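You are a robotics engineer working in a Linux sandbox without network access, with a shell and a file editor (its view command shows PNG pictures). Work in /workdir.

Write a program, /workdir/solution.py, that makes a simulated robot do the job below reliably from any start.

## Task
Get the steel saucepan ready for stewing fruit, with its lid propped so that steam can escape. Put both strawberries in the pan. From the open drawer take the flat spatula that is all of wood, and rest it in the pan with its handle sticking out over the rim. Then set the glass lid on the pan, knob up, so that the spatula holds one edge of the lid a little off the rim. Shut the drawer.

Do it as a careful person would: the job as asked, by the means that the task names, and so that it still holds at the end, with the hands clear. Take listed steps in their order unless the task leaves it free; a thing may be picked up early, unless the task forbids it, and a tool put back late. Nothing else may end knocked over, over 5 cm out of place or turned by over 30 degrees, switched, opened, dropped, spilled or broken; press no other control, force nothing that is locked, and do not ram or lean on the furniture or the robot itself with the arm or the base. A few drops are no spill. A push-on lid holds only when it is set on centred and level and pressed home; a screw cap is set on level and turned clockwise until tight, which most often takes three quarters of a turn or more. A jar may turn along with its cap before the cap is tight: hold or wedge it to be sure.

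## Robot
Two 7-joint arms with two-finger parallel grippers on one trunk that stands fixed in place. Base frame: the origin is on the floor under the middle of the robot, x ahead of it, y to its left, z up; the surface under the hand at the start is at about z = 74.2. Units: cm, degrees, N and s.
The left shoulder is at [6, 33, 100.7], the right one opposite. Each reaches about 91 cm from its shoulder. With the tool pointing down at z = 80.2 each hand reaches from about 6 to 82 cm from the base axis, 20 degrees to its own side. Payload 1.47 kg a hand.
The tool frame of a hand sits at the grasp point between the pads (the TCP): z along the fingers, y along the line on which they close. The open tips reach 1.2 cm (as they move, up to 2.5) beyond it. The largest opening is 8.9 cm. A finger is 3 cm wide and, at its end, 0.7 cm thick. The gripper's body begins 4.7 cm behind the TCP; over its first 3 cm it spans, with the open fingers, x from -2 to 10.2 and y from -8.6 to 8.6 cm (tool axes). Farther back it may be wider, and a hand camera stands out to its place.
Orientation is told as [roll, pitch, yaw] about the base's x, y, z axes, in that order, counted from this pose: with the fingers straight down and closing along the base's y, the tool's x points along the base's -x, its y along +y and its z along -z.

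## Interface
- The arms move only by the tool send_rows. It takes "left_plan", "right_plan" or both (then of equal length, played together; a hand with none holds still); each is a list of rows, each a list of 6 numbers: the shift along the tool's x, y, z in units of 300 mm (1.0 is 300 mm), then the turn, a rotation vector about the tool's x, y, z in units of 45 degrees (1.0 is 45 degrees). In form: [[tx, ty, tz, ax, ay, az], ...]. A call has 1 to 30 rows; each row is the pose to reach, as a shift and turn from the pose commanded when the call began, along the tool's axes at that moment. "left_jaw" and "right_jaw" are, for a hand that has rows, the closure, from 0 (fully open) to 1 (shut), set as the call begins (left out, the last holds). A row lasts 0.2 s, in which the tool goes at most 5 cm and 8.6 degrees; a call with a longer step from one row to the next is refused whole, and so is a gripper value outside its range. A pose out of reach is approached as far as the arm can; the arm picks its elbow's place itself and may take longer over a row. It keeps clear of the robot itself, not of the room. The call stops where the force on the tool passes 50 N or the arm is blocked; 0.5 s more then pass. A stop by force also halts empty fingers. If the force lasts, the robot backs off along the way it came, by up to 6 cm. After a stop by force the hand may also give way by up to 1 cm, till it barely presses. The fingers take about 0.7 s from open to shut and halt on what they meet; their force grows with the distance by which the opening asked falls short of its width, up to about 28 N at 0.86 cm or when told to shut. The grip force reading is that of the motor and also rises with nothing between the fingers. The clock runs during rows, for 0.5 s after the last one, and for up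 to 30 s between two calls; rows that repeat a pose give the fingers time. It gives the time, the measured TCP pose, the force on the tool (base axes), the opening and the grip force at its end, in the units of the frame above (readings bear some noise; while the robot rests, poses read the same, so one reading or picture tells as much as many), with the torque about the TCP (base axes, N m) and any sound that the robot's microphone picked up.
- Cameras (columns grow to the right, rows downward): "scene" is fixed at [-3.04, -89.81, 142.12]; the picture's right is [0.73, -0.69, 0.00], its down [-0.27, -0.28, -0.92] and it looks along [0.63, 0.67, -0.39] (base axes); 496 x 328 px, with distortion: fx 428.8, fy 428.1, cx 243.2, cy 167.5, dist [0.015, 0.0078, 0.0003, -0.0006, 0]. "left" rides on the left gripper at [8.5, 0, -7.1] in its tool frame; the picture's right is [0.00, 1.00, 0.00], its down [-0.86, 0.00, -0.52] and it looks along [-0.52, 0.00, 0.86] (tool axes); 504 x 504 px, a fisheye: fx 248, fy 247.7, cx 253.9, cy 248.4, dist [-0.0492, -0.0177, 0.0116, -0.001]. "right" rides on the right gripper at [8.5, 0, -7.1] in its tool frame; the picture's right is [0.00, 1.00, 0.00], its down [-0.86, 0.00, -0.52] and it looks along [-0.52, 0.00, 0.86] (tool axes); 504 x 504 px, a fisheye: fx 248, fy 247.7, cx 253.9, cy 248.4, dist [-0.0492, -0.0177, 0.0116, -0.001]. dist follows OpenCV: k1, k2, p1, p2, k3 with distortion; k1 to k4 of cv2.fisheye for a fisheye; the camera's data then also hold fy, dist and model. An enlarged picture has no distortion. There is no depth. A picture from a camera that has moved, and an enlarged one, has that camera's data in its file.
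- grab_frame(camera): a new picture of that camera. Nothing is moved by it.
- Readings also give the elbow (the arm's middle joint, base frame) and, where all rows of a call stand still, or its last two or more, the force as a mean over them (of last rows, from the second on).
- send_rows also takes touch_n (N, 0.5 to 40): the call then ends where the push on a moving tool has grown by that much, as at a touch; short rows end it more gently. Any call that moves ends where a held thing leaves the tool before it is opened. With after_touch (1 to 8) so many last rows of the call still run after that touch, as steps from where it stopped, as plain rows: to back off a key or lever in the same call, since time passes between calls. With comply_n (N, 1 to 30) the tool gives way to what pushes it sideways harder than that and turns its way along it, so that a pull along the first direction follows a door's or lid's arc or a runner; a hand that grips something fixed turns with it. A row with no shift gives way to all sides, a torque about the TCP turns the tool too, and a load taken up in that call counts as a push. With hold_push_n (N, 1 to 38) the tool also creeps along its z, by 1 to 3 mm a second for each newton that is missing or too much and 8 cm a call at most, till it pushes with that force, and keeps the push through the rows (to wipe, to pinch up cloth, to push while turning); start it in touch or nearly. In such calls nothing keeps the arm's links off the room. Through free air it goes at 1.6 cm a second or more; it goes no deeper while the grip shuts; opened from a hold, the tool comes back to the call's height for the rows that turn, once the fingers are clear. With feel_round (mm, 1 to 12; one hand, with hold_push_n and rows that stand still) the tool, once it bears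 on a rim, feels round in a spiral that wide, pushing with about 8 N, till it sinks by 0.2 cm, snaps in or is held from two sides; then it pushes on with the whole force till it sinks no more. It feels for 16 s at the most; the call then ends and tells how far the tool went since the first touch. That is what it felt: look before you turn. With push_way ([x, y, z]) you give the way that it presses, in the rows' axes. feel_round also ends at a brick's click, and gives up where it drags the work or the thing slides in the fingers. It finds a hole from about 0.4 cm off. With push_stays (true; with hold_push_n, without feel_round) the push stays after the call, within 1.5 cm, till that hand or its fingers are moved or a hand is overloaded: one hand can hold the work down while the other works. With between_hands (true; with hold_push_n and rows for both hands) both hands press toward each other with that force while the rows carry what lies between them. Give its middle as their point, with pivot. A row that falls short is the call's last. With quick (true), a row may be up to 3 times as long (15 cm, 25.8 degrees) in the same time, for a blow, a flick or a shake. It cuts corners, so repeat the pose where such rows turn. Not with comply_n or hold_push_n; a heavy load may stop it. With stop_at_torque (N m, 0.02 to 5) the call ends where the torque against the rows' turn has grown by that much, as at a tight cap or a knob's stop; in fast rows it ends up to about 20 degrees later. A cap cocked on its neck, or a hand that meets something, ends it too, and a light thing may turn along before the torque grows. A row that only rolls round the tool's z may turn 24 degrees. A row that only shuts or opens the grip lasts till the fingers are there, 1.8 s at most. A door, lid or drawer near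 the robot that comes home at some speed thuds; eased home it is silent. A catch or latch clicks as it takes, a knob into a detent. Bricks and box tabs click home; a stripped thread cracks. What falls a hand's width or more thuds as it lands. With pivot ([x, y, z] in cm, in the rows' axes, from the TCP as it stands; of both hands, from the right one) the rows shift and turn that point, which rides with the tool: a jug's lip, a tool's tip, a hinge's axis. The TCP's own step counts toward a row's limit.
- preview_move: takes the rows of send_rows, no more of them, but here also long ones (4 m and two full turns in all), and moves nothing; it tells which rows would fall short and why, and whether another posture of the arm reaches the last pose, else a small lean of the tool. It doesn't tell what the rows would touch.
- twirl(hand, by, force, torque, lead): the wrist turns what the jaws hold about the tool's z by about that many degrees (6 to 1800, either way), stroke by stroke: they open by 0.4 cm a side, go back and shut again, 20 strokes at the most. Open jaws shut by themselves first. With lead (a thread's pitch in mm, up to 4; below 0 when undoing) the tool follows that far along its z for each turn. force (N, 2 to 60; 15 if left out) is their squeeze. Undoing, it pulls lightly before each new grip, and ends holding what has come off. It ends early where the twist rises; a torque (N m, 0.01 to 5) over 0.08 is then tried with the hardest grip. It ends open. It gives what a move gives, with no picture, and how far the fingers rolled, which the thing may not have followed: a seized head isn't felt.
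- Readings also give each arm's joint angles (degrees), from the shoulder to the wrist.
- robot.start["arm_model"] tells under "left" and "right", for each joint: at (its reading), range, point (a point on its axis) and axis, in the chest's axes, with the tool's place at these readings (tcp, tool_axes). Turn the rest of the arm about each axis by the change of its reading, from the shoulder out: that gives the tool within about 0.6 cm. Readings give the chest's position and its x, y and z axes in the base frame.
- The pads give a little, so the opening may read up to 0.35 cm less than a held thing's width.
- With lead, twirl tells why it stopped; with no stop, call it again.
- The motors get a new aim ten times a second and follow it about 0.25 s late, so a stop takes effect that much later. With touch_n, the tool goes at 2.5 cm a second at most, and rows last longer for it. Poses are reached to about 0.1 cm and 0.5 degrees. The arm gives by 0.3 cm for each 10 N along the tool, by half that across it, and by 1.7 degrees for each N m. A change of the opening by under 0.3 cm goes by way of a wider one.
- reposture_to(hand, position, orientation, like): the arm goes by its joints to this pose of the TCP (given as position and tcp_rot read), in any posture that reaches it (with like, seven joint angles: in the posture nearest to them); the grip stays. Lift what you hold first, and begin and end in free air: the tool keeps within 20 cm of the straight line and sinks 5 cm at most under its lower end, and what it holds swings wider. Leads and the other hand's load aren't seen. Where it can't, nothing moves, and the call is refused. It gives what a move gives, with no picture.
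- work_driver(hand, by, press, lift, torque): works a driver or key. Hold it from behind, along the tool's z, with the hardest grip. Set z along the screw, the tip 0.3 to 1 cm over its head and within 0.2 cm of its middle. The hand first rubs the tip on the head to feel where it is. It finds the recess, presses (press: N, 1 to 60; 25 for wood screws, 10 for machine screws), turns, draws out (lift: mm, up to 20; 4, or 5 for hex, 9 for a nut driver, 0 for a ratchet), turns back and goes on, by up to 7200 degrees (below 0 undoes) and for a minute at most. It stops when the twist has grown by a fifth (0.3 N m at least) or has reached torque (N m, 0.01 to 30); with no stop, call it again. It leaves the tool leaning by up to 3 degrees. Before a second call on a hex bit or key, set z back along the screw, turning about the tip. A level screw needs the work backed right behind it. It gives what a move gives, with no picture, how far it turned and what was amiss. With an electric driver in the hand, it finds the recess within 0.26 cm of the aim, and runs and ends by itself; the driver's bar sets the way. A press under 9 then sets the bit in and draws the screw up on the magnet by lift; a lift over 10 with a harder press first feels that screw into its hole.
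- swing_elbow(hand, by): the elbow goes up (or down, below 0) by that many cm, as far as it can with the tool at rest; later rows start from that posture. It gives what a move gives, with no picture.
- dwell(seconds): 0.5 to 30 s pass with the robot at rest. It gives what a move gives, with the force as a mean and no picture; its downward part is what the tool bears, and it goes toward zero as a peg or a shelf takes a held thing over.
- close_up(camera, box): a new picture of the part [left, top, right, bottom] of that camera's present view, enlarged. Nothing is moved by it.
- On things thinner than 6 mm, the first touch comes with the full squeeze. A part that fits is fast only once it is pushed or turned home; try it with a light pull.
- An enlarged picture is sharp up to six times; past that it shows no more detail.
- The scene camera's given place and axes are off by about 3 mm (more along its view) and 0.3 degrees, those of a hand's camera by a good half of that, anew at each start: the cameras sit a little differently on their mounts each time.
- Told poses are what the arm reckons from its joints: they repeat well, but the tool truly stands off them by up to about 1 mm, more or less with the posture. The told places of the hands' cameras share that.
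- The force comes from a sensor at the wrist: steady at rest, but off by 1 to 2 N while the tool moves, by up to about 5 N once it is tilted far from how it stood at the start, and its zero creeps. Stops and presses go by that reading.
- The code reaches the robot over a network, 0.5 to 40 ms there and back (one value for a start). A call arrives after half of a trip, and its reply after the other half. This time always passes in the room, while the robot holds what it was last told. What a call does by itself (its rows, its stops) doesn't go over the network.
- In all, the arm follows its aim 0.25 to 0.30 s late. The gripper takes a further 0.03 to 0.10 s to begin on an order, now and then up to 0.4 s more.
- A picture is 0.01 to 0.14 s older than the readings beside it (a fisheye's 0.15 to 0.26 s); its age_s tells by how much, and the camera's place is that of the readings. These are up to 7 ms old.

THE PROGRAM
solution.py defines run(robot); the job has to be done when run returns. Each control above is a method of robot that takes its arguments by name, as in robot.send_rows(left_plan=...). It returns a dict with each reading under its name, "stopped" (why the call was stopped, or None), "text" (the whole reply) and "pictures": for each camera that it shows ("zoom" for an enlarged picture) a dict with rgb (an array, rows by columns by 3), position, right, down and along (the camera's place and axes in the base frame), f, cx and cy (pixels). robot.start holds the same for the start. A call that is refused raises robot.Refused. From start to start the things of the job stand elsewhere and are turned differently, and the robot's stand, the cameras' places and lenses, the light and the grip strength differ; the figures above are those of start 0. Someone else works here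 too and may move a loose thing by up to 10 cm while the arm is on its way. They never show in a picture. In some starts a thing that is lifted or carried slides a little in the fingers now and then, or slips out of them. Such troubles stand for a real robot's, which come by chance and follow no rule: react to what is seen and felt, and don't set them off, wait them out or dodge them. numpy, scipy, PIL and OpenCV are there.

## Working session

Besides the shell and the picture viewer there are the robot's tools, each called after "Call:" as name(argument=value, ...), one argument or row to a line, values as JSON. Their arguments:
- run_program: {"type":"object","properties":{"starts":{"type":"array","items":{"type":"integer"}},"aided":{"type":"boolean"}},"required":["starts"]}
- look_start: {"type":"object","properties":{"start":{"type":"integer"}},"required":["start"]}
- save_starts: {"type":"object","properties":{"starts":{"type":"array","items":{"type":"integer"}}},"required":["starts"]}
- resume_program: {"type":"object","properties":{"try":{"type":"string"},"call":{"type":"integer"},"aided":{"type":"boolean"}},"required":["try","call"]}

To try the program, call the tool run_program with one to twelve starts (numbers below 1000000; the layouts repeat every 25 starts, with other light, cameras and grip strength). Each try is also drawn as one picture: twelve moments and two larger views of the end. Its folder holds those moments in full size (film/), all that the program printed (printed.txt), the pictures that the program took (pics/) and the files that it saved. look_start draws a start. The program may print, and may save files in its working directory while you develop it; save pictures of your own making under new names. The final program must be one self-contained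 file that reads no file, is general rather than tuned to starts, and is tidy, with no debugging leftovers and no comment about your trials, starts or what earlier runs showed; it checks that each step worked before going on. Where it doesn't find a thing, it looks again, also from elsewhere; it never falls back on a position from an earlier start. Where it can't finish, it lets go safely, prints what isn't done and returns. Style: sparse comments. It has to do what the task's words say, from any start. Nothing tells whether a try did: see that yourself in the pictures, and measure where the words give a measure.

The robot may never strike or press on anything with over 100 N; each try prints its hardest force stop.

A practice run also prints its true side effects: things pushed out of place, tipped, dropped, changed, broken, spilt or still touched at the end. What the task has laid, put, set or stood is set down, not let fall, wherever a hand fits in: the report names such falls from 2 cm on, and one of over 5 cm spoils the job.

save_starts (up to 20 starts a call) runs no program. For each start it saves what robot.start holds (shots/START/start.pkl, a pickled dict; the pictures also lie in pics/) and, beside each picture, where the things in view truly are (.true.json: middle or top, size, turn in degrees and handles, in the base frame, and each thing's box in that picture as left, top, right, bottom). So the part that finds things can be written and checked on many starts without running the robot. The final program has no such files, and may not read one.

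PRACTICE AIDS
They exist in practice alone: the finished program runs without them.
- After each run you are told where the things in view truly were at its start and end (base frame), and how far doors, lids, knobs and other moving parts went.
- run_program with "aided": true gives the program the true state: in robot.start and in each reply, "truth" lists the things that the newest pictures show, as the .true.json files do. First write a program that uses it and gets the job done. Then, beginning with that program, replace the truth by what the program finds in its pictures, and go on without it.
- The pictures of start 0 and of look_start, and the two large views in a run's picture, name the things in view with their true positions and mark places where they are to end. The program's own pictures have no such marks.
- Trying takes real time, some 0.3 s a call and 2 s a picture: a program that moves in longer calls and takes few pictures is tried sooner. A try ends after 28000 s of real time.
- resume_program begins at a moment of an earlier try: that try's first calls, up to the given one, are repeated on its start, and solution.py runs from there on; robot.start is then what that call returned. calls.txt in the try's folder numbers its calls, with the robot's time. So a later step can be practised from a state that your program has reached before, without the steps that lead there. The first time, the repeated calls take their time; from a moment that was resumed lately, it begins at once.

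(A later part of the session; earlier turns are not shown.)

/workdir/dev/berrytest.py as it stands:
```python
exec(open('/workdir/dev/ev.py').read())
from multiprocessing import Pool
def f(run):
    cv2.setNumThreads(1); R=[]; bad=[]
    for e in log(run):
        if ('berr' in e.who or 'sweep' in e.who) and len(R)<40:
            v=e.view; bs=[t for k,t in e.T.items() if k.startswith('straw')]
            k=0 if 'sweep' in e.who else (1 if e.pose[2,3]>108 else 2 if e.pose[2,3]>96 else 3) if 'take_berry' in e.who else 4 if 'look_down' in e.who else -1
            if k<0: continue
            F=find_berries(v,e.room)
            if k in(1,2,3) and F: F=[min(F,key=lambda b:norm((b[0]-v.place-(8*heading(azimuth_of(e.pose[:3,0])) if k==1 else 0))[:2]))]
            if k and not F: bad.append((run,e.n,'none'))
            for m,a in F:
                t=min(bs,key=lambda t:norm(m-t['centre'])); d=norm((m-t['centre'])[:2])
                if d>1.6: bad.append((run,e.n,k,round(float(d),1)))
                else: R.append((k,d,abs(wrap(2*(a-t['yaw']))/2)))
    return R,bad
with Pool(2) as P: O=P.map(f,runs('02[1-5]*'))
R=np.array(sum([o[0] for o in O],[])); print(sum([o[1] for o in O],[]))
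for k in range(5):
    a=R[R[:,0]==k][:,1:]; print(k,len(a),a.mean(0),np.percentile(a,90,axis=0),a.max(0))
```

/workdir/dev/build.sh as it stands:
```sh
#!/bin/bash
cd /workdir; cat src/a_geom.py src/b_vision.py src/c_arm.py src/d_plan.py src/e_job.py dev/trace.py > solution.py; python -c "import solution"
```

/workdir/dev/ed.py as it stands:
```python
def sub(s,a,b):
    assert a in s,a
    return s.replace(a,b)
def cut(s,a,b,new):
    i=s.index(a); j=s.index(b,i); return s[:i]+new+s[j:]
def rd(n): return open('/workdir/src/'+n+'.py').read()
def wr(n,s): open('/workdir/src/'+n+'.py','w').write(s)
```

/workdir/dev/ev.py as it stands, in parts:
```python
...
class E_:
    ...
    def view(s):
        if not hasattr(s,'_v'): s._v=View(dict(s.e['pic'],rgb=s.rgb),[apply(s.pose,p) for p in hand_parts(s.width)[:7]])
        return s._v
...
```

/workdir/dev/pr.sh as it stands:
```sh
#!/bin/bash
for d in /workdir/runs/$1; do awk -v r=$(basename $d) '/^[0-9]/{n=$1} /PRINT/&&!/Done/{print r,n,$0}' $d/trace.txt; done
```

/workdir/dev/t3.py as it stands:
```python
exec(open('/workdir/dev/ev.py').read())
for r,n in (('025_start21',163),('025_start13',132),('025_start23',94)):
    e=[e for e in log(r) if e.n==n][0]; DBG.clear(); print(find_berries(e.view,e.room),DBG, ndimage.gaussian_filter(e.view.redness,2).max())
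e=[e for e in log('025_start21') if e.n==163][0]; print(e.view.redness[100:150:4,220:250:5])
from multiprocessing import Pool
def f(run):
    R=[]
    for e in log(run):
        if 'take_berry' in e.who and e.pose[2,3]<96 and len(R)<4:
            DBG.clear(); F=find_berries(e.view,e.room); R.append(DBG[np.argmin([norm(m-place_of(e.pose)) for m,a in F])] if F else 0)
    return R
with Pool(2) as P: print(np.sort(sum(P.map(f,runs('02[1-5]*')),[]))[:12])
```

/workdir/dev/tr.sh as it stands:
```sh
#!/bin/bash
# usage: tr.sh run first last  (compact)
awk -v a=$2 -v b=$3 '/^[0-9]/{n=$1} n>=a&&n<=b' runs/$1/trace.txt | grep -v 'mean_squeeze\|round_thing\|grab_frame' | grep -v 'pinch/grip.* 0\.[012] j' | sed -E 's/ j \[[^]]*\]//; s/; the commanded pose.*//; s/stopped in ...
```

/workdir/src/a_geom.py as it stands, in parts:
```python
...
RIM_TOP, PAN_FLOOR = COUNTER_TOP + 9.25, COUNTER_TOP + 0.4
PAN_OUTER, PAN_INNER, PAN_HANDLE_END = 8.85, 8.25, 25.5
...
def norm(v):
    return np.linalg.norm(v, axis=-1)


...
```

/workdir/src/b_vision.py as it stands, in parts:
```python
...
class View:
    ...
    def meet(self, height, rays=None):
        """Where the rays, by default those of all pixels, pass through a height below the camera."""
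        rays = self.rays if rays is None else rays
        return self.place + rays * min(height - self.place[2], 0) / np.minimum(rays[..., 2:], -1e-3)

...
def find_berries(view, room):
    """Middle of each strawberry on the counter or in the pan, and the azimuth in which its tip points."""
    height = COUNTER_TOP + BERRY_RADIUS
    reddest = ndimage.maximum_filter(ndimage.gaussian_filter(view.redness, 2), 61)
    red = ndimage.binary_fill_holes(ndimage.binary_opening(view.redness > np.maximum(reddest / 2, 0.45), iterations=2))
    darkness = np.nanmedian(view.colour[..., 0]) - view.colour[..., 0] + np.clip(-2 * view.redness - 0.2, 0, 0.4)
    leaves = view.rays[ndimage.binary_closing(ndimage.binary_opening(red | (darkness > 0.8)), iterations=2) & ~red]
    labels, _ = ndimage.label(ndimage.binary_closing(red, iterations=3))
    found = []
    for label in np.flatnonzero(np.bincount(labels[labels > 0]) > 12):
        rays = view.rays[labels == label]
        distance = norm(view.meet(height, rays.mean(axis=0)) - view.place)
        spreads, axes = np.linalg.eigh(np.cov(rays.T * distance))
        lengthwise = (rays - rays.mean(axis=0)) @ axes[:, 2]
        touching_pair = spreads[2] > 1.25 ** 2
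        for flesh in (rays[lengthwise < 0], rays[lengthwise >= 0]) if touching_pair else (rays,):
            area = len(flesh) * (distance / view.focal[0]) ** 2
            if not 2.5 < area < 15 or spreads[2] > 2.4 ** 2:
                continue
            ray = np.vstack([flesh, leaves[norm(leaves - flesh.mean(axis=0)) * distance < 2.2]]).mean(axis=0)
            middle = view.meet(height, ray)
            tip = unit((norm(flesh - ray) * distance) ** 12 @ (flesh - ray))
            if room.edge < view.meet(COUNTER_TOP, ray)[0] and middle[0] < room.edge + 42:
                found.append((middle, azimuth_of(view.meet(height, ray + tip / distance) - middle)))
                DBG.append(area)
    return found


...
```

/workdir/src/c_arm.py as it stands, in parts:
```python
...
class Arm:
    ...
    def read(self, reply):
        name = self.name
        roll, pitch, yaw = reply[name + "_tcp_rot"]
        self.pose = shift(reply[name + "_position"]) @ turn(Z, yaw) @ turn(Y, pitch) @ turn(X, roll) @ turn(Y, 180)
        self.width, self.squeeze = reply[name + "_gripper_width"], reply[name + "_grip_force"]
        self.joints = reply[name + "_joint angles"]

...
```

```bash
cd /workdir; python - <<'E'
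exec(open('/workdir/dev/ed.py').read())
s=rd('b_vision')
s=cut(s,"    reddest = ndimage","    darkness =",
"""    mirrored = 0.22 * (norm((view.meet(RIM_TOP) - room.pan)[..., :2]) < PAN_OUTER)
    red = ndimage.binary_opening(view.redness > 0.5 + mirrored, iterations=2)
    red = ndimage.binary_fill_holes(ndimage.binary_dilation(red, iterations=8, mask=view.redness > 0.37 + mirrored))
""")
wr('b_vision',s)
E
python dev/berrytest.py 2>&1 | tail -12; sed -i '/100:150:4/d' dev/t3.py; python dev/t3.py; dev/build.sh
```

```text
[('021_start17', 57, 4, 1.9), ('021_start17', 232, 0, 2.1), ('021_start17', 239, 0, 1.6), ('021_start2', 93, 0, 2.1), ('022_start4', 13, 0, 1.9), ('023_start14', 13, 0, 1.8), ('023_start16', 13, 0, 2.0), ('023_start16', 13, 0, 1.9), ('023_start16', 15, 0, 1.7), ('023_start17', 55, 4, 1.9), ('023_start18', 55, 4, 1.7), ('023_start18', 105, 0, 1.8), ('023_start18', 150, 4, 1.6), ('023_start19', 13, 0, 1.7), ('023_start23', 87, 0, 1.7), ('024_start9', 116, 0, 1.6), ('025_start14', 13, 0, 1.7), ('025_start16', 13, 0, 2.3), ('025_start16', 13, 0, 2.6), ('025_start17', 57, 4, 1.7), ('025_start18', 59, 4, 1.7)]
0 288 [ 0.61 13.71] [ 1.04 31.85] [ 1.59 87.6 ]
1 72 [0.46 5.84] [0.62 9.71] [ 1.33 74.45]
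2 103 [0.45 2.09] [0.71 3.85] [ 1.27 25.47]
3 102 [ 0.59 20.26] [ 1.05 53.98] [ 1.47 86.04]
4 245 [ 0.51 11.17] [ 0.82 32.67] [ 1.56 84.85]
[(array([ 84.94, -10.52,  92.55]), np.float64(139.08043923126783)), (array([ 81.45, -13.28,  92.55]), np.float64(-158.53425108875516))] [np.float64(8.190149969450317), np.float64(8.021469179608214)] 1.3733038805659237
[(array([ 88.52, -10.98,  92.55]), np.float64(-166.4827877570871)), (array([67.53,  1.63, 92.55]), np.float64(8.759348495696766))] [np.float64(8.217534707250561), np.float64(9.161607863549857)] 1.1502627991199414
[(array([69.06, 25.87, 92.55]), np.float64(137.69914165325807))] [np.float64(4.757544837638241)] 1.4347399572283592
[3.81 4.2  4.32 4.38 4.48 4.5  4.52 4.53 4.76 4.76 5.05 5.31]
```

Call:
run_program(
  starts=[48,25,26,27,28,29,30,31,32,33,36,37],
  aided=true,
)

```text
start 48: the program ran to its end; ended at 319 s after 207 calls; force stops 0; side effects: none; picture: runs/026_start48/film.png
truly, at the start (base frame, cm): strawberry middle [72.9, 41.9, 92.6], turned -23.0 degrees; saucepan middle [72.6, -2.8, 95.9], turned 87.0 degrees; strawberry middle [81.1, 48.9, 92.3], turned -57.0 degrees; wooden spatula middle [58.6, -34.6, 74.8], turned -173.0 degrees; centre top drawer middle [55.7, -5.7, 76.5], slid to 30.0 (shut 0.0, open 46.0); saucepan lid middle [80.6, -54.4, 93.9], turned -78.0 degrees
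truly, at the end (base frame, cm): strawberry middle [75.3, -13.1, 92.6], turned -37.0 degrees; saucepan middle [72.6, -2.8, 95.9], turned 87.0 degrees; wooden spatula middle [69.3, -15.4, 99.0], turned 60.0 degrees; centre top drawer middle [85.7, -5.7, 76.5], slid to -0.0 (shut 0.0, open 46.0); saucepan lid middle [72.3, -10.7, 103.3], turned -44.0 degrees
truly, parts that move: centre top drawer slides from 0 (shut) to 460 (open) mm: 300 at the start, -0 to 300 on the way, -0 at the end; kitchen scale tare button slides from 0 (shut) to 2 (open) mm: -0 at the start, -0 to -0 on the way, -0 at the end; left top drawer slides from 0 (shut) to 460 (open) mm: 0 at the start, 0 to 0 on the way, 0 at the end; portable cooktop heat dial turns from 210 (shut) to 0 (open) degrees: 210 at the start, 210 to 210 on the way, 210 at the end; middle drawer slides from 0 (shut) to 460 (open) mm: 0 at the start, 0 to 0 on the way, 0 at the end; blender speed dial turns from 0 (shut) to 120 (open) degrees: 0 at the start, 0 to 0 on the way, 0 at the end; dial turns from 0 (shut) to 355 (open) degrees: 0 at the start, 0 to 0 on the way, 0 at the end; toaster lever slides from 0 (shut) to 76 (open) mm: -0 at the start, -0 to -0 on the way, -0 at the end
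Done.

start 25: the program ran to its end; ended at 244 s after 168 calls; force stops 0; side effects: none; picture: runs/026_start25/film.png
truly, at the start (base frame, cm): strawberry middle [70.4, 26.3, 92.6], turned -108.0 degrees; saucepan middle [68.0, -6.7, 95.9], turned -88.0 degrees; strawberry middle [67.6, 32.4, 92.3], turned -5.0 degrees; wooden spatula middle [39.8, -20.7, 74.8], turned -3.0 degrees; centre top drawer middle [40.7, 4.3, 76.5], slid to 30.0 (shut 0.0, open 46.0); saucepan lid middle [62.9, -45.9, 93.9], turned 34.0 degrees
truly, at the end (base frame, cm): strawberry middle [71.8, -2.8, 93.0], turned 146.0 degrees; saucepan middle [68.0, -6.7, 95.9], turned -88.0 degrees; strawberry middle [67.5, 2.0, 92.8], turned -20.0 degrees; wooden spatula middle [63.3, -0.7, 99.0], turned 29.0 degrees; centre top drawer middle [70.7, 4.3, 76.5], slid to -0.0 (shut 0.0, open 46.0); saucepan lid middle [68.0, 1.9, 103.3], turned 76.0 degrees
truly, parts that move: centre top drawer slides from 0 (shut) to 460 (open) mm: 300 at the start, -0 to 300 on the way, -0 at the end; kitchen scale tare button slides from 0 (shut) to 2 (open) mm: -0 at the start, -0 to -0 on the way, -0 at the end; blender speed dial turns from 0 (shut) to 120 (open) degrees: 0 at the start, 0 to 0 on the way, 0 at the end; portable cooktop heat dial turns from 210 (shut) to 0 (open) degrees: 210 at the start, 210 to 210 on the way, 210 at the end; wide top drawer slides from 0 (shut) to 460 (open) mm: 0 at the start, 0 to 0 on the way, 0 at the end; toaster browning dial turns from 0 (shut) to 250 (open) degrees: 100 at the start, 100 to 100 on the way, 100 at the end; toaster cancel button slides from 0 (shut) to 2 (open) mm: -0 at the start, -0 to -0 on the way, -0 at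 the end; toaster lever slides from 0 (shut) to 76 (open) mm: -0 at the start, -0 to -0 on the way, -0 at the end
Done.

start 26: the program ran to its end; ended at 254 s after 192 calls; force stops 0; side effects: none; picture: runs/026_start26/film.png
truly, at the start (base frame, cm): strawberry middle [57.8, 30.7, 92.6], turned -46.0 degrees; saucepan middle [64.3, 3.2, 95.9], turned -15.0 degrees; strawberry middle [52.0, 62.9, 92.3], turned -1.0 degrees; wooden spatula middle [44.0, -22.0, 74.8], turned 0.0 degrees; centre top drawer middle [40.7, 4.3, 76.5], slid to 30.0 (shut 0.0, open 46.0); saucepan lid middle [62.8, -37.5, 93.9], turned 5.0 degrees
truly, at the end (base frame, cm): strawberry middle [55.0, 5.9, 93.1], turned -21.0 degrees; saucepan middle [64.3, 3.2, 95.9], turned -15.0 degrees; strawberry middle [58.2, 3.6, 92.8], turned -39.0 degrees; wooden spatula middle [51.8, 2.3, 99.1], turned 40.0 degrees; centre top drawer middle [70.7, 4.3, 76.5], slid to -0.0 (shut 0.0, open 46.0); saucepan lid middle [56.3, 5.7, 103.4], turned 46.0 degrees
truly, parts that move: centre top drawer slides from 0 (shut) to 460 (open) mm: 300 at the start, -0 to 300 on the way, -0 at the end; kitchen scale tare button slides from 0 (shut) to 2 (open) mm: -0 at the start, -0 to -0 on the way, -0 at the end; blender speed dial turns from 0 (shut) to 120 (open) degrees: 0 at the start, 0 to 0 on the way, 0 at the end; portable cooktop heat dial turns from 210 (shut) to 0 (open) degrees: 210 at the start, 210 to 210 on the way, 210 at the end; left top drawer slides from 0 (shut) to 460 (open) mm: 0 at the start, 0 to 0 on the way, 0 at the end; middle drawer slides from 0 (shut) to 460 (open) mm: 0 at the start, 0 to 0 on the way, 0 at the end
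prop_lid: the right hand lost what it held
Done.

start 27: the program ran to its end; ended at 227 s after 159 calls; force stops 0; side effects: none; picture: runs/026_start27/film.png
truly, at the start (base frame, cm): strawberry middle [52.5, 40.0, 92.6], turned -65.0 degrees; saucepan middle [61.4, 5.1, 95.9], turned -64.0 degrees; strawberry middle [70.4, 62.2, 92.3], turned -69.0 degrees; wooden spatula middle [44.0, -17.0, 74.8], turned 0.0 degrees; centre top drawer middle [40.7, 9.3, 76.5], slid to 30.0 (shut 0.0, open 46.0); saucepan lid middle [67.7, -34.0, 93.9], turned -1.0 degrees
truly, at the end (base frame, cm): strawberry middle [55.8, 13.7, 92.7], turned 8.0 degrees; saucepan middle [61.4, 5.1, 95.9], turned -64.0 degrees; strawberry middle [59.5, 11.7, 92.8], turned -179.0 degrees; wooden spatula middle [53.8, 9.2, 99.0], turned 40.0 degrees; centre top drawer middle [70.7, 9.3, 76.5], slid to -0.0 (shut 0.0, open 46.0); saucepan lid middle [57.9, 13.0, 103.4], turned 41.0 degrees
truly, parts that move: centre top drawer slides from 0 (shut) to 460 (open) mm: 300 at the start, -0 to 300 on the way, -0 at the end; kitchen scale tare button slides from 0 (shut) to 2 (open) mm: -0 at the start, -0 to -0 on the way, -0 at the end; portable cooktop heat dial turns from 210 (shut) to 0 (open) degrees: 210 at the start, 210 to 210 on the way, 210 at the end; middle drawer slides from 0 (shut) to 460 (open) mm: 0 at the start, 0 to 0 on the way, 0 at the end; blender speed dial turns from 0 (shut) to 120 (open) degrees: 0 at the start, 0 to 0 on the way, 0 at the end; left top drawer slides from 0 (shut) to 460 (open) mm: 0 at the start, 0 to 0 on the way, 0 at the end; dial turns from 0 (shut) to 355 (open) degrees: 0 at the start, 0 to 0 on the way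, 0 at the end; toaster cancel button slides from 0 (shut) to 2 (open) mm: -0 at the start, -0 to -0 on the way, -0 at the end
Done.

start 28: the program ran to its end; ended at 250 s after 172 calls; force stops 0; side effects: none; picture: runs/026_start28/film.png
truly, at the start (base frame, cm): strawberry middle [69.8, 35.5, 92.6], turned -127.0 degrees; saucepan middle [68.1, 9.3, 95.9], turned -8.0 degrees; strawberry middle [75.7, 46.2, 92.3], turned -112.0 degrees; wooden spatula middle [49.0, -12.0, 74.8], turned 0.0 degrees; centre top drawer middle [45.7, 14.3, 76.5], slid to 30.0 (shut 0.0, open 46.0); saucepan lid middle [62.3, -43.4, 93.9], turned -17.0 degrees
truly, at the end (base frame, cm): strawberry middle [59.4, 10.3, 93.1], turned 162.0 degrees; saucepan middle [68.1, 9.3, 95.9], turned -8.0 degrees; strawberry middle [62.5, 6.7, 92.8], turned 133.0 degrees; wooden spatula middle [55.6, 7.4, 99.0], turned 40.0 degrees; centre top drawer middle [75.7, 14.3, 76.5], slid to -0.0 (shut 0.0, open 46.0); saucepan lid middle [60.1, 10.8, 103.3], turned 32.0 degrees
truly, parts that move: centre top drawer slides from 0 (shut) to 460 (open) mm: 300 at the start, -0 to 300 on the way, -0 at the end; blender speed dial turns from 0 (shut) to 120 (open) degrees: 0 at the start, 0 to 0 on the way, 0 at the end; kitchen scale tare button slides from 0 (shut) to 2 (open) mm: -0 at the start, -0 to -0 on the way, -0 at the end; portable cooktop heat dial turns from 210 (shut) to 0 (open) degrees: 210 at the start, 210 to 210 on the way, 210 at the end; wide top drawer slides from 0 (shut) to 460 (open) mm: 0 at the start, 0 to 0 on the way, 0 at the end; toaster cancel button slides from 0 (shut) to 2 (open) mm: -0 at the start, -0 to -0 on the way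, -0 at the end; toaster browning dial turns from 0 (shut) to 250 (open) degrees: 100 at the start, 100 to 100 on the way, 100 at the end
Done.

start 29: the program ran to its end; ended at 263 s after 171 calls; force stops 0; side effects: none; picture: runs/026_start29/film.png
truly, at the start (base frame, cm): strawberry middle [75.0, 27.3, 92.6], turned 21.0 degrees; saucepan middle [68.0, -3.1, 95.9], turned -90.0 degrees; strawberry middle [59.5, 59.7, 92.3], turned -3.0 degrees; wooden spatula middle [53.3, -34.5, 74.8], turned 3.0 degrees; centre top drawer middle [45.7, -5.7, 76.5], slid to 30.0 (shut 0.0, open 46.0); saucepan lid middle [65.7, -43.4, 93.9], turned 60.0 degrees
truly, at the end (base frame, cm): strawberry middle [69.5, 3.5, 92.6], turned -68.0 degrees; saucepan middle [68.0, -3.1, 95.9], turned -90.0 degrees; strawberry middle [66.5, 6.0, 92.8], turned -28.0 degrees; wooden spatula middle [63.5, 2.8, 99.0], turned 30.0 degrees; centre top drawer middle [75.7, -5.7, 76.5], slid to -0.0 (shut 0.0, open 46.0); saucepan lid middle [68.3, 5.5, 103.3], turned 102.0 degrees
truly, parts that move: centre top drawer slides from 0 (shut) to 460 (open) mm: 300 at the start, -0 to 300 on the way, -0 at the end; kitchen scale tare button slides from 0 (shut) to 2 (open) mm: -0 at the start, -0 to -0 on the way, -0 at the end; left top drawer slides from 0 (shut) to 460 (open) mm: 0 at the start, 0 to 0 on the way, 0 at the end; portable cooktop heat dial turns from 210 (shut) to 0 (open) degrees: 210 at the start, 210 to 210 on the way, 210 at the end; blender speed dial turns from 0 (shut) to 120 (open) degrees: 0 at the start, 0 to 0 on the way, 0 at the end; dial turns from 0 (shut) to 355 (open) degrees: 0 at the start, 0 to 0 on the way, 0 at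 the end; middle drawer slides from 0 (shut) to 460 (open) mm: 0 at the start, 0 to 0 on the way, 0 at the end; wide top drawer slides from 0 (shut) to 460 (open) mm: 0 at the start, 0 to 0 on the way, 0 at the end
Done.

start 30: the program ran to its end; ended at 314 s after 257 calls; force stops 0; side effects: none; picture: runs/026_start30/film.png
truly, at the start (base frame, cm): strawberry middle [71.9, 45.9, 92.6], turned -41.0 degrees; saucepan middle [66.0, 9.0, 95.9], turned -174.0 degrees; strawberry middle [67.5, 22.5, 92.3], turned -179.0 degrees; wooden spatula middle [51.3, -22.9, 74.8], turned 9.0 degrees; centre top drawer middle [45.7, 4.3, 76.5], slid to 30.0 (shut 0.0, open 46.0); saucepan lid middle [63.5, -44.0, 93.9], turned -129.0 degrees
truly, at the end (base frame, cm): strawberry middle [77.2, 6.3, 92.6], turned -52.0 degrees; saucepan middle [66.0, 9.0, 95.9], turned -174.0 degrees; strawberry middle [76.0, 9.5, 92.8], turned 172.0 degrees; wooden spatula middle [71.1, 5.8, 98.9], turned 50.0 degrees; centre top drawer middle [75.7, 4.3, 76.5], slid to -0.0 (shut 0.0, open 46.0); saucepan lid middle [74.1, 9.6, 103.5], turned -86.0 degrees
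truly, parts that move: centre top drawer slides from 0 (shut) to 460 (open) mm: 300 at the start, -0 to 300 on the way, -0 at the end; portable cooktop heat dial turns from 210 (shut) to 0 (open) degrees: 210 at the start, 210 to 210 on the way, 210 at the end; blender speed dial turns from 0 (shut) to 120 (open) degrees: 0 at the start, 0 to 0 on the way, 0 at the end; kitchen scale tare button slides from 0 (shut) to 2 (open) mm: -0 at the start, -0 to -0 on the way, -0 at the end; dial turns from 0 (shut) to 355 (open) degrees: 0 at the start, 0 to 0 on the way, 0 at the end; toaster cancel button slides from 0 (shut) to 2 (open) mm: -0 at the start, -0 to -0 on the way, -0 at the end; toaster browning dial turns from 0 (shut) to 250 (open) degrees: 100 at the start, 100 to 100 on the way, 100 at the end
prop_lid: no free way for the right arm
Done.

start 31: the program ran to its end; ended at 331 s after 644 calls; force stops 0; side effects: strawberry broken; picture: runs/026_start31/film.png
truly, at the start (base frame, cm): strawberry middle [68.9, 22.0, 92.6], turned 124.0 degrees; saucepan middle [69.6, 0.0, 95.9], turned 161.0 degrees; strawberry middle [80.8, 47.6, 92.3], turned 109.0 degrees; wooden spatula middle [49.0, -32.0, 74.8], turned 0.0 degrees; centre top drawer middle [45.7, -5.7, 76.5], slid to 30.0 (shut 0.0, open 46.0); saucepan lid middle [65.6, -37.8, 93.9], turned -118.0 degrees
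truly, at the end (base frame, cm): strawberry middle [82.8, -5.4, 92.6], turned 150.0 degrees; saucepan middle [69.6, 0.0, 95.9], turned 161.0 degrees; strawberry middle [78.0, -2.7, 92.8], turned -159.0 degrees; wooden spatula middle [55.5, -60.4, 91.6], turned -30.0 degrees; centre top drawer middle [45.7, -5.7, 76.5], slid to 29.99 (shut 0.0, open 46.0); saucepan lid middle [65.6, -37.8, 93.9], turned -118.0 degrees
truly, parts that move: centre top drawer slides from 0 (shut) to 460 (open) mm: 300 at the start, 299.9 to 300 on the way, 299.9 at the end; kitchen scale tare button slides from 0 (shut) to 2 (open) mm: -0 at the start, -0 to -0 on the way, -0 at the end; blender speed dial turns from 0 (shut) to 120 (open) degrees: 0 at the start, 0 to 0 on the way, 0 at the end; portable cooktop heat dial turns from 210 (shut) to 0 (open) degrees: 210 at the start, 210 to 210 on the way, 210 at the end; middle drawer slides from 0 (shut) to 460 (open) mm: 0 at the start, 0 to 0 on the way, 0 at the end; left top drawer slides from 0 (shut) to 460 (open) mm: 0 at the start, 0 to 0 on the way, 0 at the end; dial turns from 0 (shut) to 355 (open) degrees: 0 at the start, 0 to 0 on the way, 0 at the end; wide top drawer slides from 0 (shut) to 460 (open) mm: 0 at the start, 0 to 0 on the way, 0 at the end
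rest_spatula: the pan has been moved
rest_spatula: the right arm did not reach its goal
rest_spatula: no free way for the right arm
rest_spatula: no free way for the right arm
rest_spatula: no free way for the right arm
Not done: spatula resting in the pan; lid propped on the spatula; drawer shut

start 32: the program ran to its end; ended at 220 s after 149 calls; force stops 0; side effects: none; picture: runs/026_start32/film.png
truly, at the start (base frame, cm): strawberry middle [75.9, 60.2, 92.6], turned -7.0 degrees; saucepan middle [60.2, 16.9, 95.9], turned 104.0 degrees; strawberry middle [72.3, 54.4, 92.3], turned -19.0 degrees; wooden spatula middle [44.0, -17.0, 74.8], turned 0.0 degrees; centre top drawer middle [40.7, 9.3, 76.5], slid to 30.0 (shut 0.0, open 46.0); saucepan lid middle [61.5, -32.4, 93.9], turned -27.0 degrees
truly, at the end (base frame, cm): strawberry middle [63.7, 7.6, 93.1], turned -34.0 degrees; saucepan middle [60.2, 16.9, 95.9], turned 104.0 degrees; wooden spatula middle [58.3, 5.7, 99.0], turned 39.0 degrees; centre top drawer middle [70.7, 9.3, 76.5], slid to -0.0 (shut 0.0, open 46.0); saucepan lid middle [62.3, 9.1, 103.4], turned 9.0 degrees
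truly, parts that move: centre top drawer slides from 0 (shut) to 460 (open) mm: 300 at the start, -0 to 300 on the way, -0 at the end; kitchen scale tare button slides from 0 (shut) to 2 (open) mm: -0 at the start, -0 to -0 on the way, -0 at the end; blender speed dial turns from 0 (shut) to 120 (open) degrees: 0 at the start, 0 to 0 on the way, 0 at the end; dial turns from 0 (shut) to 355 (open) degrees: 0 at the start, 0 to 0 on the way, 0 at the end; left top drawer slides from 0 (shut) to 460 (open) mm: 0 at the start, 0 to 0 on the way, 0 at the end; portable cooktop heat dial turns from 210 (shut) to 0 (open) degrees: 210 at the start, 210 to 210 on the way, 210 at the end; toaster cancel button slides from 0 (shut) to 2 (open) mm: -0 at the start, -0 to -0 on the way, -0 at the end; toaster browning dial turns from 0 (shut) to 250 (open) degrees: 100 at the start, 100 to 100 on the way, 100 at the end
Done.

start 33: the program ran to its end; ended at 285 s after 231 calls; force stops 0; side effects: none; picture: runs/026_start33/film.png
truly, at the start (base frame, cm): strawberry middle [57.9, 61.2, 92.6], turned -14.0 degrees; saucepan middle [65.6, 10.5, 95.9], turned -113.0 degrees; strawberry middle [51.3, 45.0, 92.3], turned -168.0 degrees; wooden spatula middle [40.8, -17.9, 74.8], turned 7.0 degrees; centre top drawer middle [40.7, 9.3, 76.5], slid to 30.0 (shut 0.0, open 46.0); saucepan lid middle [59.9, -27.6, 93.9], turned 150.0 degrees
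truly, at the end (base frame, cm): strawberry middle [70.4, 16.1, 92.9], turned -40.0 degrees; saucepan middle [65.6, 10.5, 95.9], turned -113.0 degrees; strawberry middle [68.4, 18.8, 92.8], turned 157.0 degrees; wooden spatula middle [40.1, -16.3, 74.8], turned 6.0 degrees; centre top drawer middle [41.1, 9.3, 76.5], slid to 29.66 (shut 0.0, open 46.0); saucepan lid middle [59.9, -27.6, 93.9], turned 150.0 degrees; turner middle [44.3, 40.0, 75.2], turned 0.0 degrees; whisk middle [44.3, 30.0, 76.9], turned 0.0 degrees
truly, parts that move: centre top drawer slides from 0 (shut) to 460 (open) mm: 300 at the start, 296.6 to 300 on the way, 296.6 at the end; kitchen scale tare button slides from 0 (shut) to 2 (open) mm: -0 at the start, -0 to -0 on the way, -0 at the end; portable cooktop heat dial turns from 210 (shut) to 0 (open) degrees: 210 at the start, 210 to 210 on the way, 210 at the end; blender speed dial turns from 0 (shut) to 120 (open) degrees: 0 at the start, 0 to 0 on the way, 0 at the end; middle drawer slides from 0 (shut) to 460 (open) mm: 0 at the start, 0 to 0 on the way, 0 at the end; left top drawer slides from 0 (shut) to 460 (open) mm: 0 at the start, 0 to 0 on the way, 0 at the end
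rest_spatula: the right hand lost what it held
rest_spatula: the right hand lost what it held
rest_spatula: no grip on the spatula
rest_spatula: no grip on the spatula
rest_spatula: no room to change the grip on the spatula
Not done: spatula resting in the pan; lid propped on the spatula; drawer shut

start 36: the program ran to its end; ended at 241 s after 168 calls; force stops 0; side effects: none; picture: runs/026_start36/film.png
truly, at the start (base frame, cm): strawberry middle [57.3, 36.9, 92.6], turned 61.0 degrees; saucepan middle [64.7, 4.1, 95.9], turned -163.0 degrees; strawberry middle [70.1, 47.7, 92.3], turned 18.0 degrees; wooden spatula middle [44.0, -22.0, 74.8], turned 0.0 degrees; centre top drawer middle [40.7, 4.3, 76.5], slid to 30.0 (shut 0.0, open 46.0); saucepan lid middle [56.9, -45.3, 93.9], turned 117.0 degrees
truly, at the end (base frame, cm): strawberry middle [72.9, 6.7, 92.6], turned -27.0 degrees; saucepan middle [64.7, 4.1, 95.9], turned -163.0 degrees; strawberry middle [76.4, 3.5, 92.8], turned -44.0 degrees; wooden spatula middle [69.3, 2.7, 99.0], turned 50.0 degrees; centre top drawer middle [70.7, 4.3, 76.5], slid to -0.0 (shut 0.0, open 46.0); saucepan lid middle [72.5, 6.3, 103.5], turned 160.0 degrees
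truly, parts that move: centre top drawer slides from 0 (shut) to 460 (open) mm: 300 at the start, -0 to 300 on the way, -0 at the end; kitchen scale tare button slides from 0 (shut) to 2 (open) mm: -0 at the start, -0 to -0 on the way, -0 at the end; blender speed dial turns from 0 (shut) to 120 (open) degrees: 0 at the start, 0 to 0 on the way, 0 at the end; portable cooktop heat dial turns from 210 (shut) to 0 (open) degrees: 210 at the start, 210 to 210 on the way, 210 at the end; dial turns from 0 (shut) to 355 (open) degrees: 0 at the start, 0 to 0 on the way, 0 at the end; left top drawer slides from 0 (shut) to 460 (open) mm: 0 at the start, 0 to 0 on the way, 0 at the end; toaster cancel button slides from 0 (shut) to 2 (open) mm: -0 at the start, -0 to -0 on the way, -0 at the end; toaster browning dial turns from 0 (shut) to 250 (open) degrees: 100 at the start, 100 to 100 on the way, 100 at the end
Done.

start 37: the program ran to its end; ended at 361 s after 248 calls; force stops 0; side effects: none; picture: runs/026_start37/film.png
truly, at the start (base frame, cm): strawberry middle [75.0, 36.9, 92.6], turned 27.0 degrees; saucepan middle [71.4, 9.1, 95.9], turned -92.0 degrees; strawberry middle [76.7, 30.4, 92.3], turned 10.0 degrees; wooden spatula middle [68.6, -14.4, 74.8], turned 0.0 degrees; centre top drawer middle [55.7, 14.3, 76.5], slid to 30.0 (shut 0.0, open 46.0); saucepan lid middle [71.9, -28.1, 93.9], turned -92.0 degrees
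truly, at the end (base frame, cm): strawberry middle [69.2, 17.3, 92.6], turned -22.0 degrees; saucepan middle [71.3, 8.9, 95.9], turned -92.0 degrees; strawberry middle [72.9, 16.0, 92.8], turned -29.0 degrees; wooden spatula middle [67.5, 14.1, 99.0], turned 40.0 degrees; centre top drawer middle [85.7, 14.3, 76.5], slid to -0.0 (shut 0.0, open 46.0); saucepan lid middle [71.9, 17.5, 103.3], turned -59.0 degrees
truly, parts that move: centre top drawer slides from 0 (shut) to 460 (open) mm: 300 at the start, -0 to 300 on the way, -0 at the end; kitchen scale tare button slides from 0 (shut) to 2 (open) mm: -0 at the start, -0 to -0 on the way, -0 at the end; blender speed dial turns from 0 (shut) to 120 (open) degrees: 0 at the start, 0 to 0 on the way, 0 at the end; portable cooktop heat dial turns from 210 (shut) to 0 (open) degrees: 210 at the start, 210 to 210 on the way, 210 at the end; wide top drawer slides from 0 (shut) to 460 (open) mm: 0 at the start, 0 to 0 on the way, 0 at the end; toaster browning dial turns from 0 (shut) to 250 (open) degrees: 100 at the start, 100 to 100 on the way, 100 at the end; toaster cancel button slides from 0 (shut) to 2 (open) mm: -0 at the start, -0 to -0 on the way, -0 at the end; middle drawer slides from 0 (shut) to 460 (open) mm: 0 at the start, 0 to 0 on the way, 0 at the end
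put_berries_in: the left hand lost what it held
Done.
```

```bash
cd /workdir; dev/pr.sh '026*'; dev/tr.sh 026_start31 20 175 140 | grep -v 'SEE berries\|SEE spatula_again\|PREVIEW' | awk '!/take_berry\/T|aim_camera/' 
```

```text
026_start26 139 PRINT prop_lid: the right hand lost what it held
026_start30 208 PRINT prop_lid: no free way for the right arm
026_start31 201 PRINT rest_spatula: the pan has been moved
026_start31 232 PRINT rest_spatula: the right arm did not reach its goal
026_start31 372 PRINT rest_spatula: no free way for the right arm
026_start31 506 PRINT rest_spatula: no free way for the right arm
026_start31 640 PRINT rest_spatula: no free way for the right arm
026_start31 644 PRINT Not done: spatula resting in the pan; lid propped on the spatula; drawer shut
026_start33 125 PRINT rest_spatula: the right hand lost what it held
026_start33 152 PRINT rest_spatula: the right hand lost what it held
026_start33 168 PRINT rest_spatula: no grip on the spatula
026_start33 182 PRINT rest_spatula: no grip on the spatula
026_start33 222 PRINT rest_spatula: no room to change the grip on the spatula
026_start33 231 PRINT Not done: spatula resting in the pan; lid propped on the spatula; drawer shut
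026_start37 82 PRINT put_berries_in: the left hand lost what it held
23 t38 take_berry/feel l [68.6,22.3,93.9] 0,10,125 w 5.66 0.1
39 t53 pinch/grip l [68.5,22.4,93.9] 0,10,125 w 3.31 0.6
42 t57 pinch/grip l [68.5,22.4,93.9] 0,10,125 w 3.2 4.4
45 t60 back_off/move l [68.2,22.9,97.8] 0,10,125 w 3.16 5.1
  TRUE sb3.4 [68.6,22.4,96.5] 124.0 0
47 t65 move_berry/T l [78.8,-3.0,105.0] 0,34,153 w 3.16 5.2
  TRUE sb3.4 [79.7,-3.6,104.0] 152.0 25
  SEE pan [77.6,-2.3,91.0] | 0.39 0.48
49 t70 set_berry_down/feel l [80.2,-3.8,95.6] 0,34,153 w 3.16 4.8
  TRUE sb3.4 [81.2,-4.4,94.7] 152.0 25
50 t72 set_berry_down/feel l [80.4,-3.9,94.4] -0,34,153 w 3.16 4.9 STOP7 touch
  TRUE sb3.4 [81.5,-4.5,93.4] 152.0 24
51 t74 let_go/grip l [80.4,-3.9,94.4] 0,34,153 w 4.02 0.0
  TRUE sb3.4 [82.8,-5.4,92.6] 152.0 41
52 t76 set_berry_down/move l [78.8,-3.0,104.9] -0,34,153 w 4.02 0.0
  TRUE sb3.4 [82.8,-5.4,92.6] 150.0 39
  SEE pan [75.9,-2.1,91.0] | 0.49 0.28
  SEE pan [77.1,-2.7,91.0] | 0.57 0.41 0.21 0.05 0.20 0.03
65 t92 take_berry/feel l [80.2,48.5,93.9] 0,44,131 w 5.62 0.1
79 t106 pinch/grip l [80.2,48.6,93.9] 0,44,131 w 3.28 0.4
82 t110 pinch/grip l [80.2,48.6,93.9] 0,44,131 w 3.16 4.8
85 t113 back_off/move l [78.7,50.4,97.1] 0,44,131 w 3.16 5.1
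  TRUE sb3.2 [79.2,49.3,95.5] 109.0 22
87 t120 set_berry_down/T l [54.4,-17.2,106.0] 0,44,-163 w 3.16 5.5
  TRUE sb3.2 [55.7,-17.3,104.3] 174.0 22
88 t121 set_berry_down/T l [54.4,-17.2,100.0] 0,45,-163 w 3.16 5.3
  TRUE sb3.2 [55.7,-17.2,98.4] 174.0 22
89 t124 set_berry_down/feel l [57.3,-16.2,95.1] 0,45,-163 w 3.16 5.3
  TRUE sb3.2 [58.6,-16.3,93.4] 175.0 22
90 t126 set_berry_down/feel l [58.0,-16.0,94.0] 0,45,-163 w 3.16 5.3
  TRUE sb3.2 [59.3,-16.1,92.4] 175.0 22
91 t127 let_go/grip l [58.0,-16.0,94.0] 0,45,-163 w 4.02 0.0
92 t129 set_berry_down/move l [54.4,-17.1,100.0] 0,45,-163 w 4.02 0.0
97 t134 park/T l [40.0,46.1,117.8] 0,10,-159 w 4.02 0.1
104 t148 take_berry/feel r [58.9,-15.6,94.1] -0,9,175 w 5.58 0.0
  TRUE sb3.2 [59.2,-15.9,92.3] 174.0 21
122 t166 pinch/grip r [59.0,-15.7,94.1] -0,9,175 w 3.31 0.5
125 t170 pinch/grip r [59.0,-15.7,94.1] -0,9,175 w 4.41 2.4
128 t173 back_off/move r [58.9,-15.7,94.1] -0,9,175 w 3.0 1.1 STOP1 left-tool
129 t174 back_off/move r [59.0,-15.7,94.1] -0,9,175 w 3.0 1.1
132 t176 back_off/move r [58.4,-15.6,97.9] -0,9,175 w 3.0 0.1
  TRUE sb3.2 [58.7,-15.9,96.1] 174.0 21
136 t183 move_berry/T r [75.3,-3.4,105.2] 0,25,-156 w 3.0 1.0
  TRUE sb3.2 [76.0,-3.3,103.5] -159.0 13
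  SEE pan [77.4,-2.6,91.0] | 0.60 0.41
141 t188 move_berry/T r [75.6,-3.3,105.2] 0,25,-157 w 3.0 0.9
  TRUE sb3.2 [76.3,-3.2,103.5] -159.0 13
  SEE pan [77.5,-2.6,91.0] | 0.65 0.42
145 t194 set_berry_down/feel r [76.7,-2.8,97.2] 0,25,-157 w 3.0 1.2
  TRUE sb3.2 [77.5,-2.7,95.5] -159.0 13
148 t198 set_berry_down/feel r [76.9,-2.8,95.6] 0,25,-157 w 3.0 0.6
  TRUE sb3.2 [77.7,-2.7,94.0] -159.0 13
151 t201 let_go/grip r [76.9,-2.8,95.7] 0,25,-157 w 3.74 0.0
  TRUE sb3.2 [78.0,-2.7,92.8] -159.0 21
152 t203 set_berry_down/move r [75.6,-3.3,105.1] 0,25,-157 w 3.74 0.1
  SEE pan [77.4,-2.5,91.0] | 0.59 0.39
160 t211 look_for_spatula/T r [36.6,-31.3,100.9] -0,11,180 w 2.57 0.0
  SEE flat_spatula [49.1,-31.9,74.8] az-180 el0 tilt0 | 0.60
163 t214 close_on_spatula/T r [38.4,-31.8,83.7] 0,0,-180 w 2.57 0.1
  SEE flat_spatula [49.1,-31.9,74.8] az180 el0 tilt0 | 0.63 0.63
165 t217 close_on_spatula/feel r [38.4,-31.8,77.9] 0,-0,179 w 2.57 0.1
  TRUE spat [55.3,-30.3,74.8] 1.0 0
166 t219 close_on_spatula/feel r [38.5,-31.7,76.7] 0,-0,179 w 2.57 0.0 STOP7 touch
167 t220 close_on_spatula/move r [38.4,-31.8,76.8] 0,-0,179 w 2.57 0.0
  SEE flat_spatula [53.4,-25.3,74.8] az175 el0 tilt0 | 0.66 0.03
169 t222 close_on_spatula/move r [38.4,-31.9,83.7] 0,0,179 w 2.57 0.1
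171 t224 look_for_spatula/T r [36.4,-32.0,100.9] -0,12,179 w 2.57 0.0
  SEE flat_spatula [55.1,-30.2,74.8] az-179 el0 tilt0 | 0.59
174 t226 close_on_spatula/T r [41.6,-30.4,83.8] 0,4,-179 w 2.57 0.1
  SEE flat_spatula [55.8,-30.2,74.8] az-179 el0 tilt0 | 0.62 0.62
```

```bash
cd /workdir; awk '/^[0-9]/{n=$1} n>=104&&n<=131' runs/026_start31/trace.txt | grep -a '^[0-9]' | sed -E 's/ [rl] \[.*\] w / w /; s/ j \[[^]]*\]//; s#(t[0-9]+) [^ ]*/([^ /]*) #\1 \2 #' | cut -c1-60 | paste - - - ; sed -n '120,129p' runs/026_start31/calls.txt | cut -c1-250; grep -ah 'pinch/grip' runs/02*/trace.txt | sed -E 's/.* w ([0-9.]+) ([0-9.]+).*/\1 \2/' | awk '$1>4.45{print}' | paste -s; grep -ah 'pinch/grip' runs/02*/trace.txt | wc -l
```

```text
104 t148 feel w 5.58 0.0	105 put_berries_in/move_berry/take_berry/look grab_frame rig	106 t149 grip w 4.37 0.1
107 t150 grip w 4.29 0.1	108 t151 grip w 4.29 0.0	109 t152 grip w 4.29 0.0
110 t153 grip w 4.1 0.0	111 t154 grip w 4.1 0.0	112 t155 grip w 4.1 0.0
113 t156 grip w 3.98 0.1	114 t157 grip w 3.86 0.2	115 t158 mean_squeeze w 3.86 0.2
116 t159 mean_squeeze w 3.86 0.1	117 t160 grip w 3.74 0.0	118 t162 grip w 3.59 0.2
119 t163 mean_squeeze w 3.59 0.1	120 t164 mean_squeeze w 3.59 0.0	121 t165 grip w 3.43 0.0
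122 t166 grip w 3.31 0.5	123 t167 mean_squeeze w 3.31 0.4	124 t168 mean_squeeze w 3.31 0.8
125 t170 grip w 4.41 2.4	126 t171 mean_squeeze w 3.12 16.0	127 t172 mean_squeeze w 2.96 0.4
128 t173 move w 3.0 1.1 stopped in row 1 (right hand): the h	129 t174 move w 3.0 1.1	130 t175 mean_squeeze w 3.0 1.4
131 t176 mean_squeeze w 3.0 0.6		
120 163.8 s dwell
121 165.1 s send_rows
122 166.3 s send_rows
123 167.3 s dwell
124 168.3 s dwell
125 169.9 s send_rows
126 170.9 s dwell
127 171.9 s dwell
128 172.6 s send_rows
129 173.6 s dwell
5.49 1.7	5.43 2.0
1543
```

```bash
cd /workdir; dev/tr.sh 026_start31 178 240 170 | grep -v 'SEE berries\|SEE spatula_again' | awk '/PREVIEW/{if(c++>3)next} {print}'; awk '/^[0-9]/{n=$1} n>=228&&n<=238' runs/026_start31/trace.txt | cut -c1-420
```

```text
178 t232 close_on_spatula/move r [42.7,-30.3,76.9] 0,5,-179 w 2.57 0.1
  SEE flat_spatula [55.1,-30.4,74.8] az-179 el0 tilt0 | 0.59 0.60
180 t234 close_on_spatula/grip r [42.7,-30.3,76.9] 0,5,-179 w 1.64 27.8
  TRUE spat [55.3,-30.3,74.8] 0.0 11
181 t241 lift_spatula/move r [25.5,-30.4,106.1] -0,-14,-179 w 1.6 28.1
  TRUE spat [36.4,-30.5,99.2] 0.0 25
183 t245 lay_spatula_down/T r [45.7,-56.4,97.7] 0,5,149 w 1.6 28.0
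  TRUE spat [56.4,-63.0,94.7] -31.0 11
184 t248 lay_spatula_down/feel r [45.7,-56.4,93.1] 0,5,149 w 1.6 27.7
  TRUE spat [56.5,-63.0,91.8] -31.0 11
185 t250 let_go/grip r [45.7,-56.4,93.1] 0,5,149 w 2.85 0.1
  TRUE spat [56.6,-62.9,91.6] -31.0 0
186 t251 back_off/move r [45.5,-56.3,99.1] 0,5,149 w 2.85 0.2
188 t253 aim_camera/T r [46.1,-56.5,113.5] -0,29,149 w 2.85 0.0
  SEE flat_spatula [57.2,-63.1,91.6] az149 el0 tilt0 | 0.67
191 t255 close_on_spatula/T r [46.4,-56.7,100.3] -0,40,149 w 2.65 0.2
  SEE flat_spatula [56.7,-62.9,91.6] az150 el0 tilt0 | 0.66 0.66
193 t258 close_on_spatula/feel r [48.0,-57.7,95.0] -0,40,149 w 2.65 0.0
194 t260 close_on_spatula/feel r [48.6,-58.0,93.3] -0,40,149 w 2.65 0.0
  SEE flat_spatula [56.4,-62.8,91.6] az149 el0 tilt0 | 0.65 0.65
196 t262 close_on_spatula/grip r [48.6,-58.0,93.3] -0,40,149 w 1.29 27.3
197 t263 lift_spatula/move r [47.9,-57.6,97.2] -0,39,149 w 1.29 28.1
  TRUE spat [55.9,-62.5,95.5] -31.0 0
199 t268 rest_spatula/T r [61.6,-11.5,107.8] -0,33,-149 w 1.25 27.8
  TRUE spat [69.5,-7.0,105.0] 30.0 7
  SEE ooks_the_same 0.0 | 0.44
PRINT rest_spatula: the pan has been moved
203 t274 recover/T r [47.9,-57.6,97.2] -0,39,149 w 1.25 27.9
  TRUE spat [55.9,-62.4,95.5] -31.0 0
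204 t276 recover/feel r [48.6,-58.1,93.2] -0,40,149 w 1.25 27.9 STOP10 touch
  TRUE spat [56.7,-62.9,91.6] -31.0 0
205 t278 let_go/grip r [48.6,-58.0,93.2] -0,40,149 w 2.54 0.0
206 t279 withdraw/move r [48.6,-58.0,99.3] -0,40,149 w 2.54 0.0
208 t282 aim_camera/T r [67.9,-8.9,114.4] -14,22,-176 w 2.54 0.0
211 t283 aim_camera/T l [64.1,25.5,114.1] 14,60,129 w 4.02 0.0
  SEE pan [77.7,-2.0,91.0] | 0.59 0.42
  SEE resting_spatula None | 0.14
214 t284 aim_camera/T l [64.3,25.9,114.1] 14,60,130 w 4.02 0.1
217 t287 aim_camera/T r [45.8,-56.4,113.5] -0,29,149 w 2.54 0.1
220 t289 aim_camera/T r [49.4,-63.5,116.0] -14,7,126 w 2.54 0.0
223 t291 aim_camera/T r [53.7,-56.1,116.1] 14,7,173 w 2.54 0.0
  SEE flat_spatula [56.6,-63.0,91.6] az150 el0 tilt0 | 0.64
  SEE stray_spatula [56.8,-63.0,91.2] az150 el-0 tilt0 | 0.57
226 t295 close_on_spatula/T r [47.8,-57.8,100.1] -0,44,149 w 2.54 0.0
  SEE flat_spatula [56.6,-62.9,91.6] az150 el0 tilt0 | 0.66 0.66
228 t299 close_on_spatula/feel r [50.0,-59.0,94.9] -0,44,149 w 2.54 0.0
229 t302 close_on_spatula/feel r [50.8,-59.4,93.3] -0,44,149 w 2.54 0.0
  SEE flat_spatula [56.6,-62.8,91.6] az150 el0 tilt0 | 0.66 0.66
231 t304 close_on_spatula/grip r [50.8,-59.4,93.3] -0,44,149 w 1.25 27.8
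232 t306 lift_spatula/move r [50.8,-59.5,93.3] -0,44,149 w 1.25 27.8 right hand out of reach,approached as far as the arm can: row 1 (row 1: the arm can't take that pose 
PRINT rest_spatula: the right arm did not reach its goal
233 t309 withdraw/move r [50.8,-59.4,99.3] -0,44,149 w 1.25 28.0
  TRUE spat [56.7,-62.9,97.7] -30.0 1
235 t310 recover/T r [50.0,-58.9,97.3] -0,44,149 w 1.25 27.9
  TRUE spat [56.0,-62.5,95.8] -30.0 1
236 t313 recover/feel r [49.7,-56.9,93.1] -0,40,150 w 1.21 28.1 STOP6 touch
  TRUE spat [55.5,-60.3,91.8] -30.0 10
237 t315 let_go/grip r [49.6,-57.0,93.1] -0,40,150 w 2.5 0.1
  TRUE spat [55.5,-60.4,91.6] -30.0 0
238 t316 withdraw/move r [49.7,-57.0,99.1] -0,40,150 w 2.5 0.0
239 tula/spatula_rests/look_down_on/aim_camera/travel/can_follow PREVIEW right hand would fall short: row 1 (row 1: joint 7 at its end (1 is at the shoulder); short by 13
240 tula/spatula_rests/look_down_on/aim_camera/travel/can_follow PREVIEW right hand would fall short: row 2,3 (row 2: joint 6,7 at its end (1 is at the shoulder); short b
228 t299 rest_spatula/take_spatula/close_on_spatula/feel r [50.09, -59.04, 94.9] [-0.2, 44.5, 149.8] F [0.7, -0.5, -0.8] w 2.54 0.0 j [-18, -4, -22, 145, -54, -7, 45]
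229 t302 rest_spatula/take_spatula/close_on_spatula/feel r [50.8, -59.43, 93.34] [-0.1, 44.3, 149.9] F [0.0, -0.5, -0.6] w 2.54 0.0 j [-32, 2, -10, 130, -112, -9, 104]
230 rest_spatula/take_spatula/close_on_spatula/sighting/look grab_frame right
    SEE flat_spatula [56.6, -62.8, 91.6] az150 el0 tilt0 | 0.66 0.66
    SEE spatula_again [56.6, -62.8, 91.6] az150 el0 tilt0 | 0.66 0.66
231 t304 rest_spatula/take_spatula/close_on_spatula/grip r [50.8, -59.43, 93.34] [-0.1, 44.3, 149.9] F [0.0, -0.4, -0.7] w 1.25 27.8 j [-32, 2, -10, 130, -112, -9, 104]
232 t306 rest_spatula/take_spatula/lift_spatula/move r [50.83, -59.53, 93.35] [-0.1, 44.3, 149.9] F [0.2, -0.2, -0.4] w 1.25 27.8 j [-32, 2, -10, 130, -112, -10, 103] right hand out of reach, approached as far as the arm can: row 1 (row 1: the arm can't take that pose from this posture; short by 1.4 cm and 0.0 degre
PRINT rest_spatula: the right arm did not reach its goal
233 t309 recover/lift_clear/withdraw/move r [50.84, -59.44, 99.36] [-0.1, 44.1, 149.9] F [0.0, -0.5, -1.0] w 1.25 28.0 j [-174, -1, 141, 113, -171, -20, 170]
        TRUE wooden spatula5.7 [56.7, -62.9, 97.7] -30.0 1
235 t310 recover/travel/move r [50.07, -58.97, 97.3] [-0.1, 44.9, 149.9] F [0.1, -0.3, -1.1] w 1.25 27.9 j [-172, 0, 140, 118, -172, -16, 171]
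        TRUE wooden spatula5.7 [56.0, -62.5, 95.8] -30.0 1
236 t313 recover/feel r [49.73, -56.99, 93.13] [-0.7, 40.3, 150.1] F [0.6, -0.2, -1.2] w 1.21 28.1 j [-147, -6, 107, 124, -137, -17, 136] stopped in row 6 (right hand): the force on the tool changed by as much as was asked; the commanded pose now lies on the row's line, as far along as t
        TRUE wooden spatula5.7 [55.5, -60.3, 91.8] -30.0 10
237 t315 recover/let_go/grip r [49.67, -57.04, 93.12] [-0.6, 40.3, 150.1] F [0.1, -0.3, -0.6] w 2.5 0.1 j [-146, -6, 107, 124, -138, -16, 136]
        TRUE wooden spatula5.7 [55.5, -60.4, 91.6] -30.0 0
238 t316 recover/lift_clear/withdraw/move r [49.71, -57.04, 99.19] [-0.5, 40.4, 150.1] F [-0.2, -0.3, -0.5] w 2.5 0.0 j [-122, -11, 80, 117, -142, -28, 143]
```

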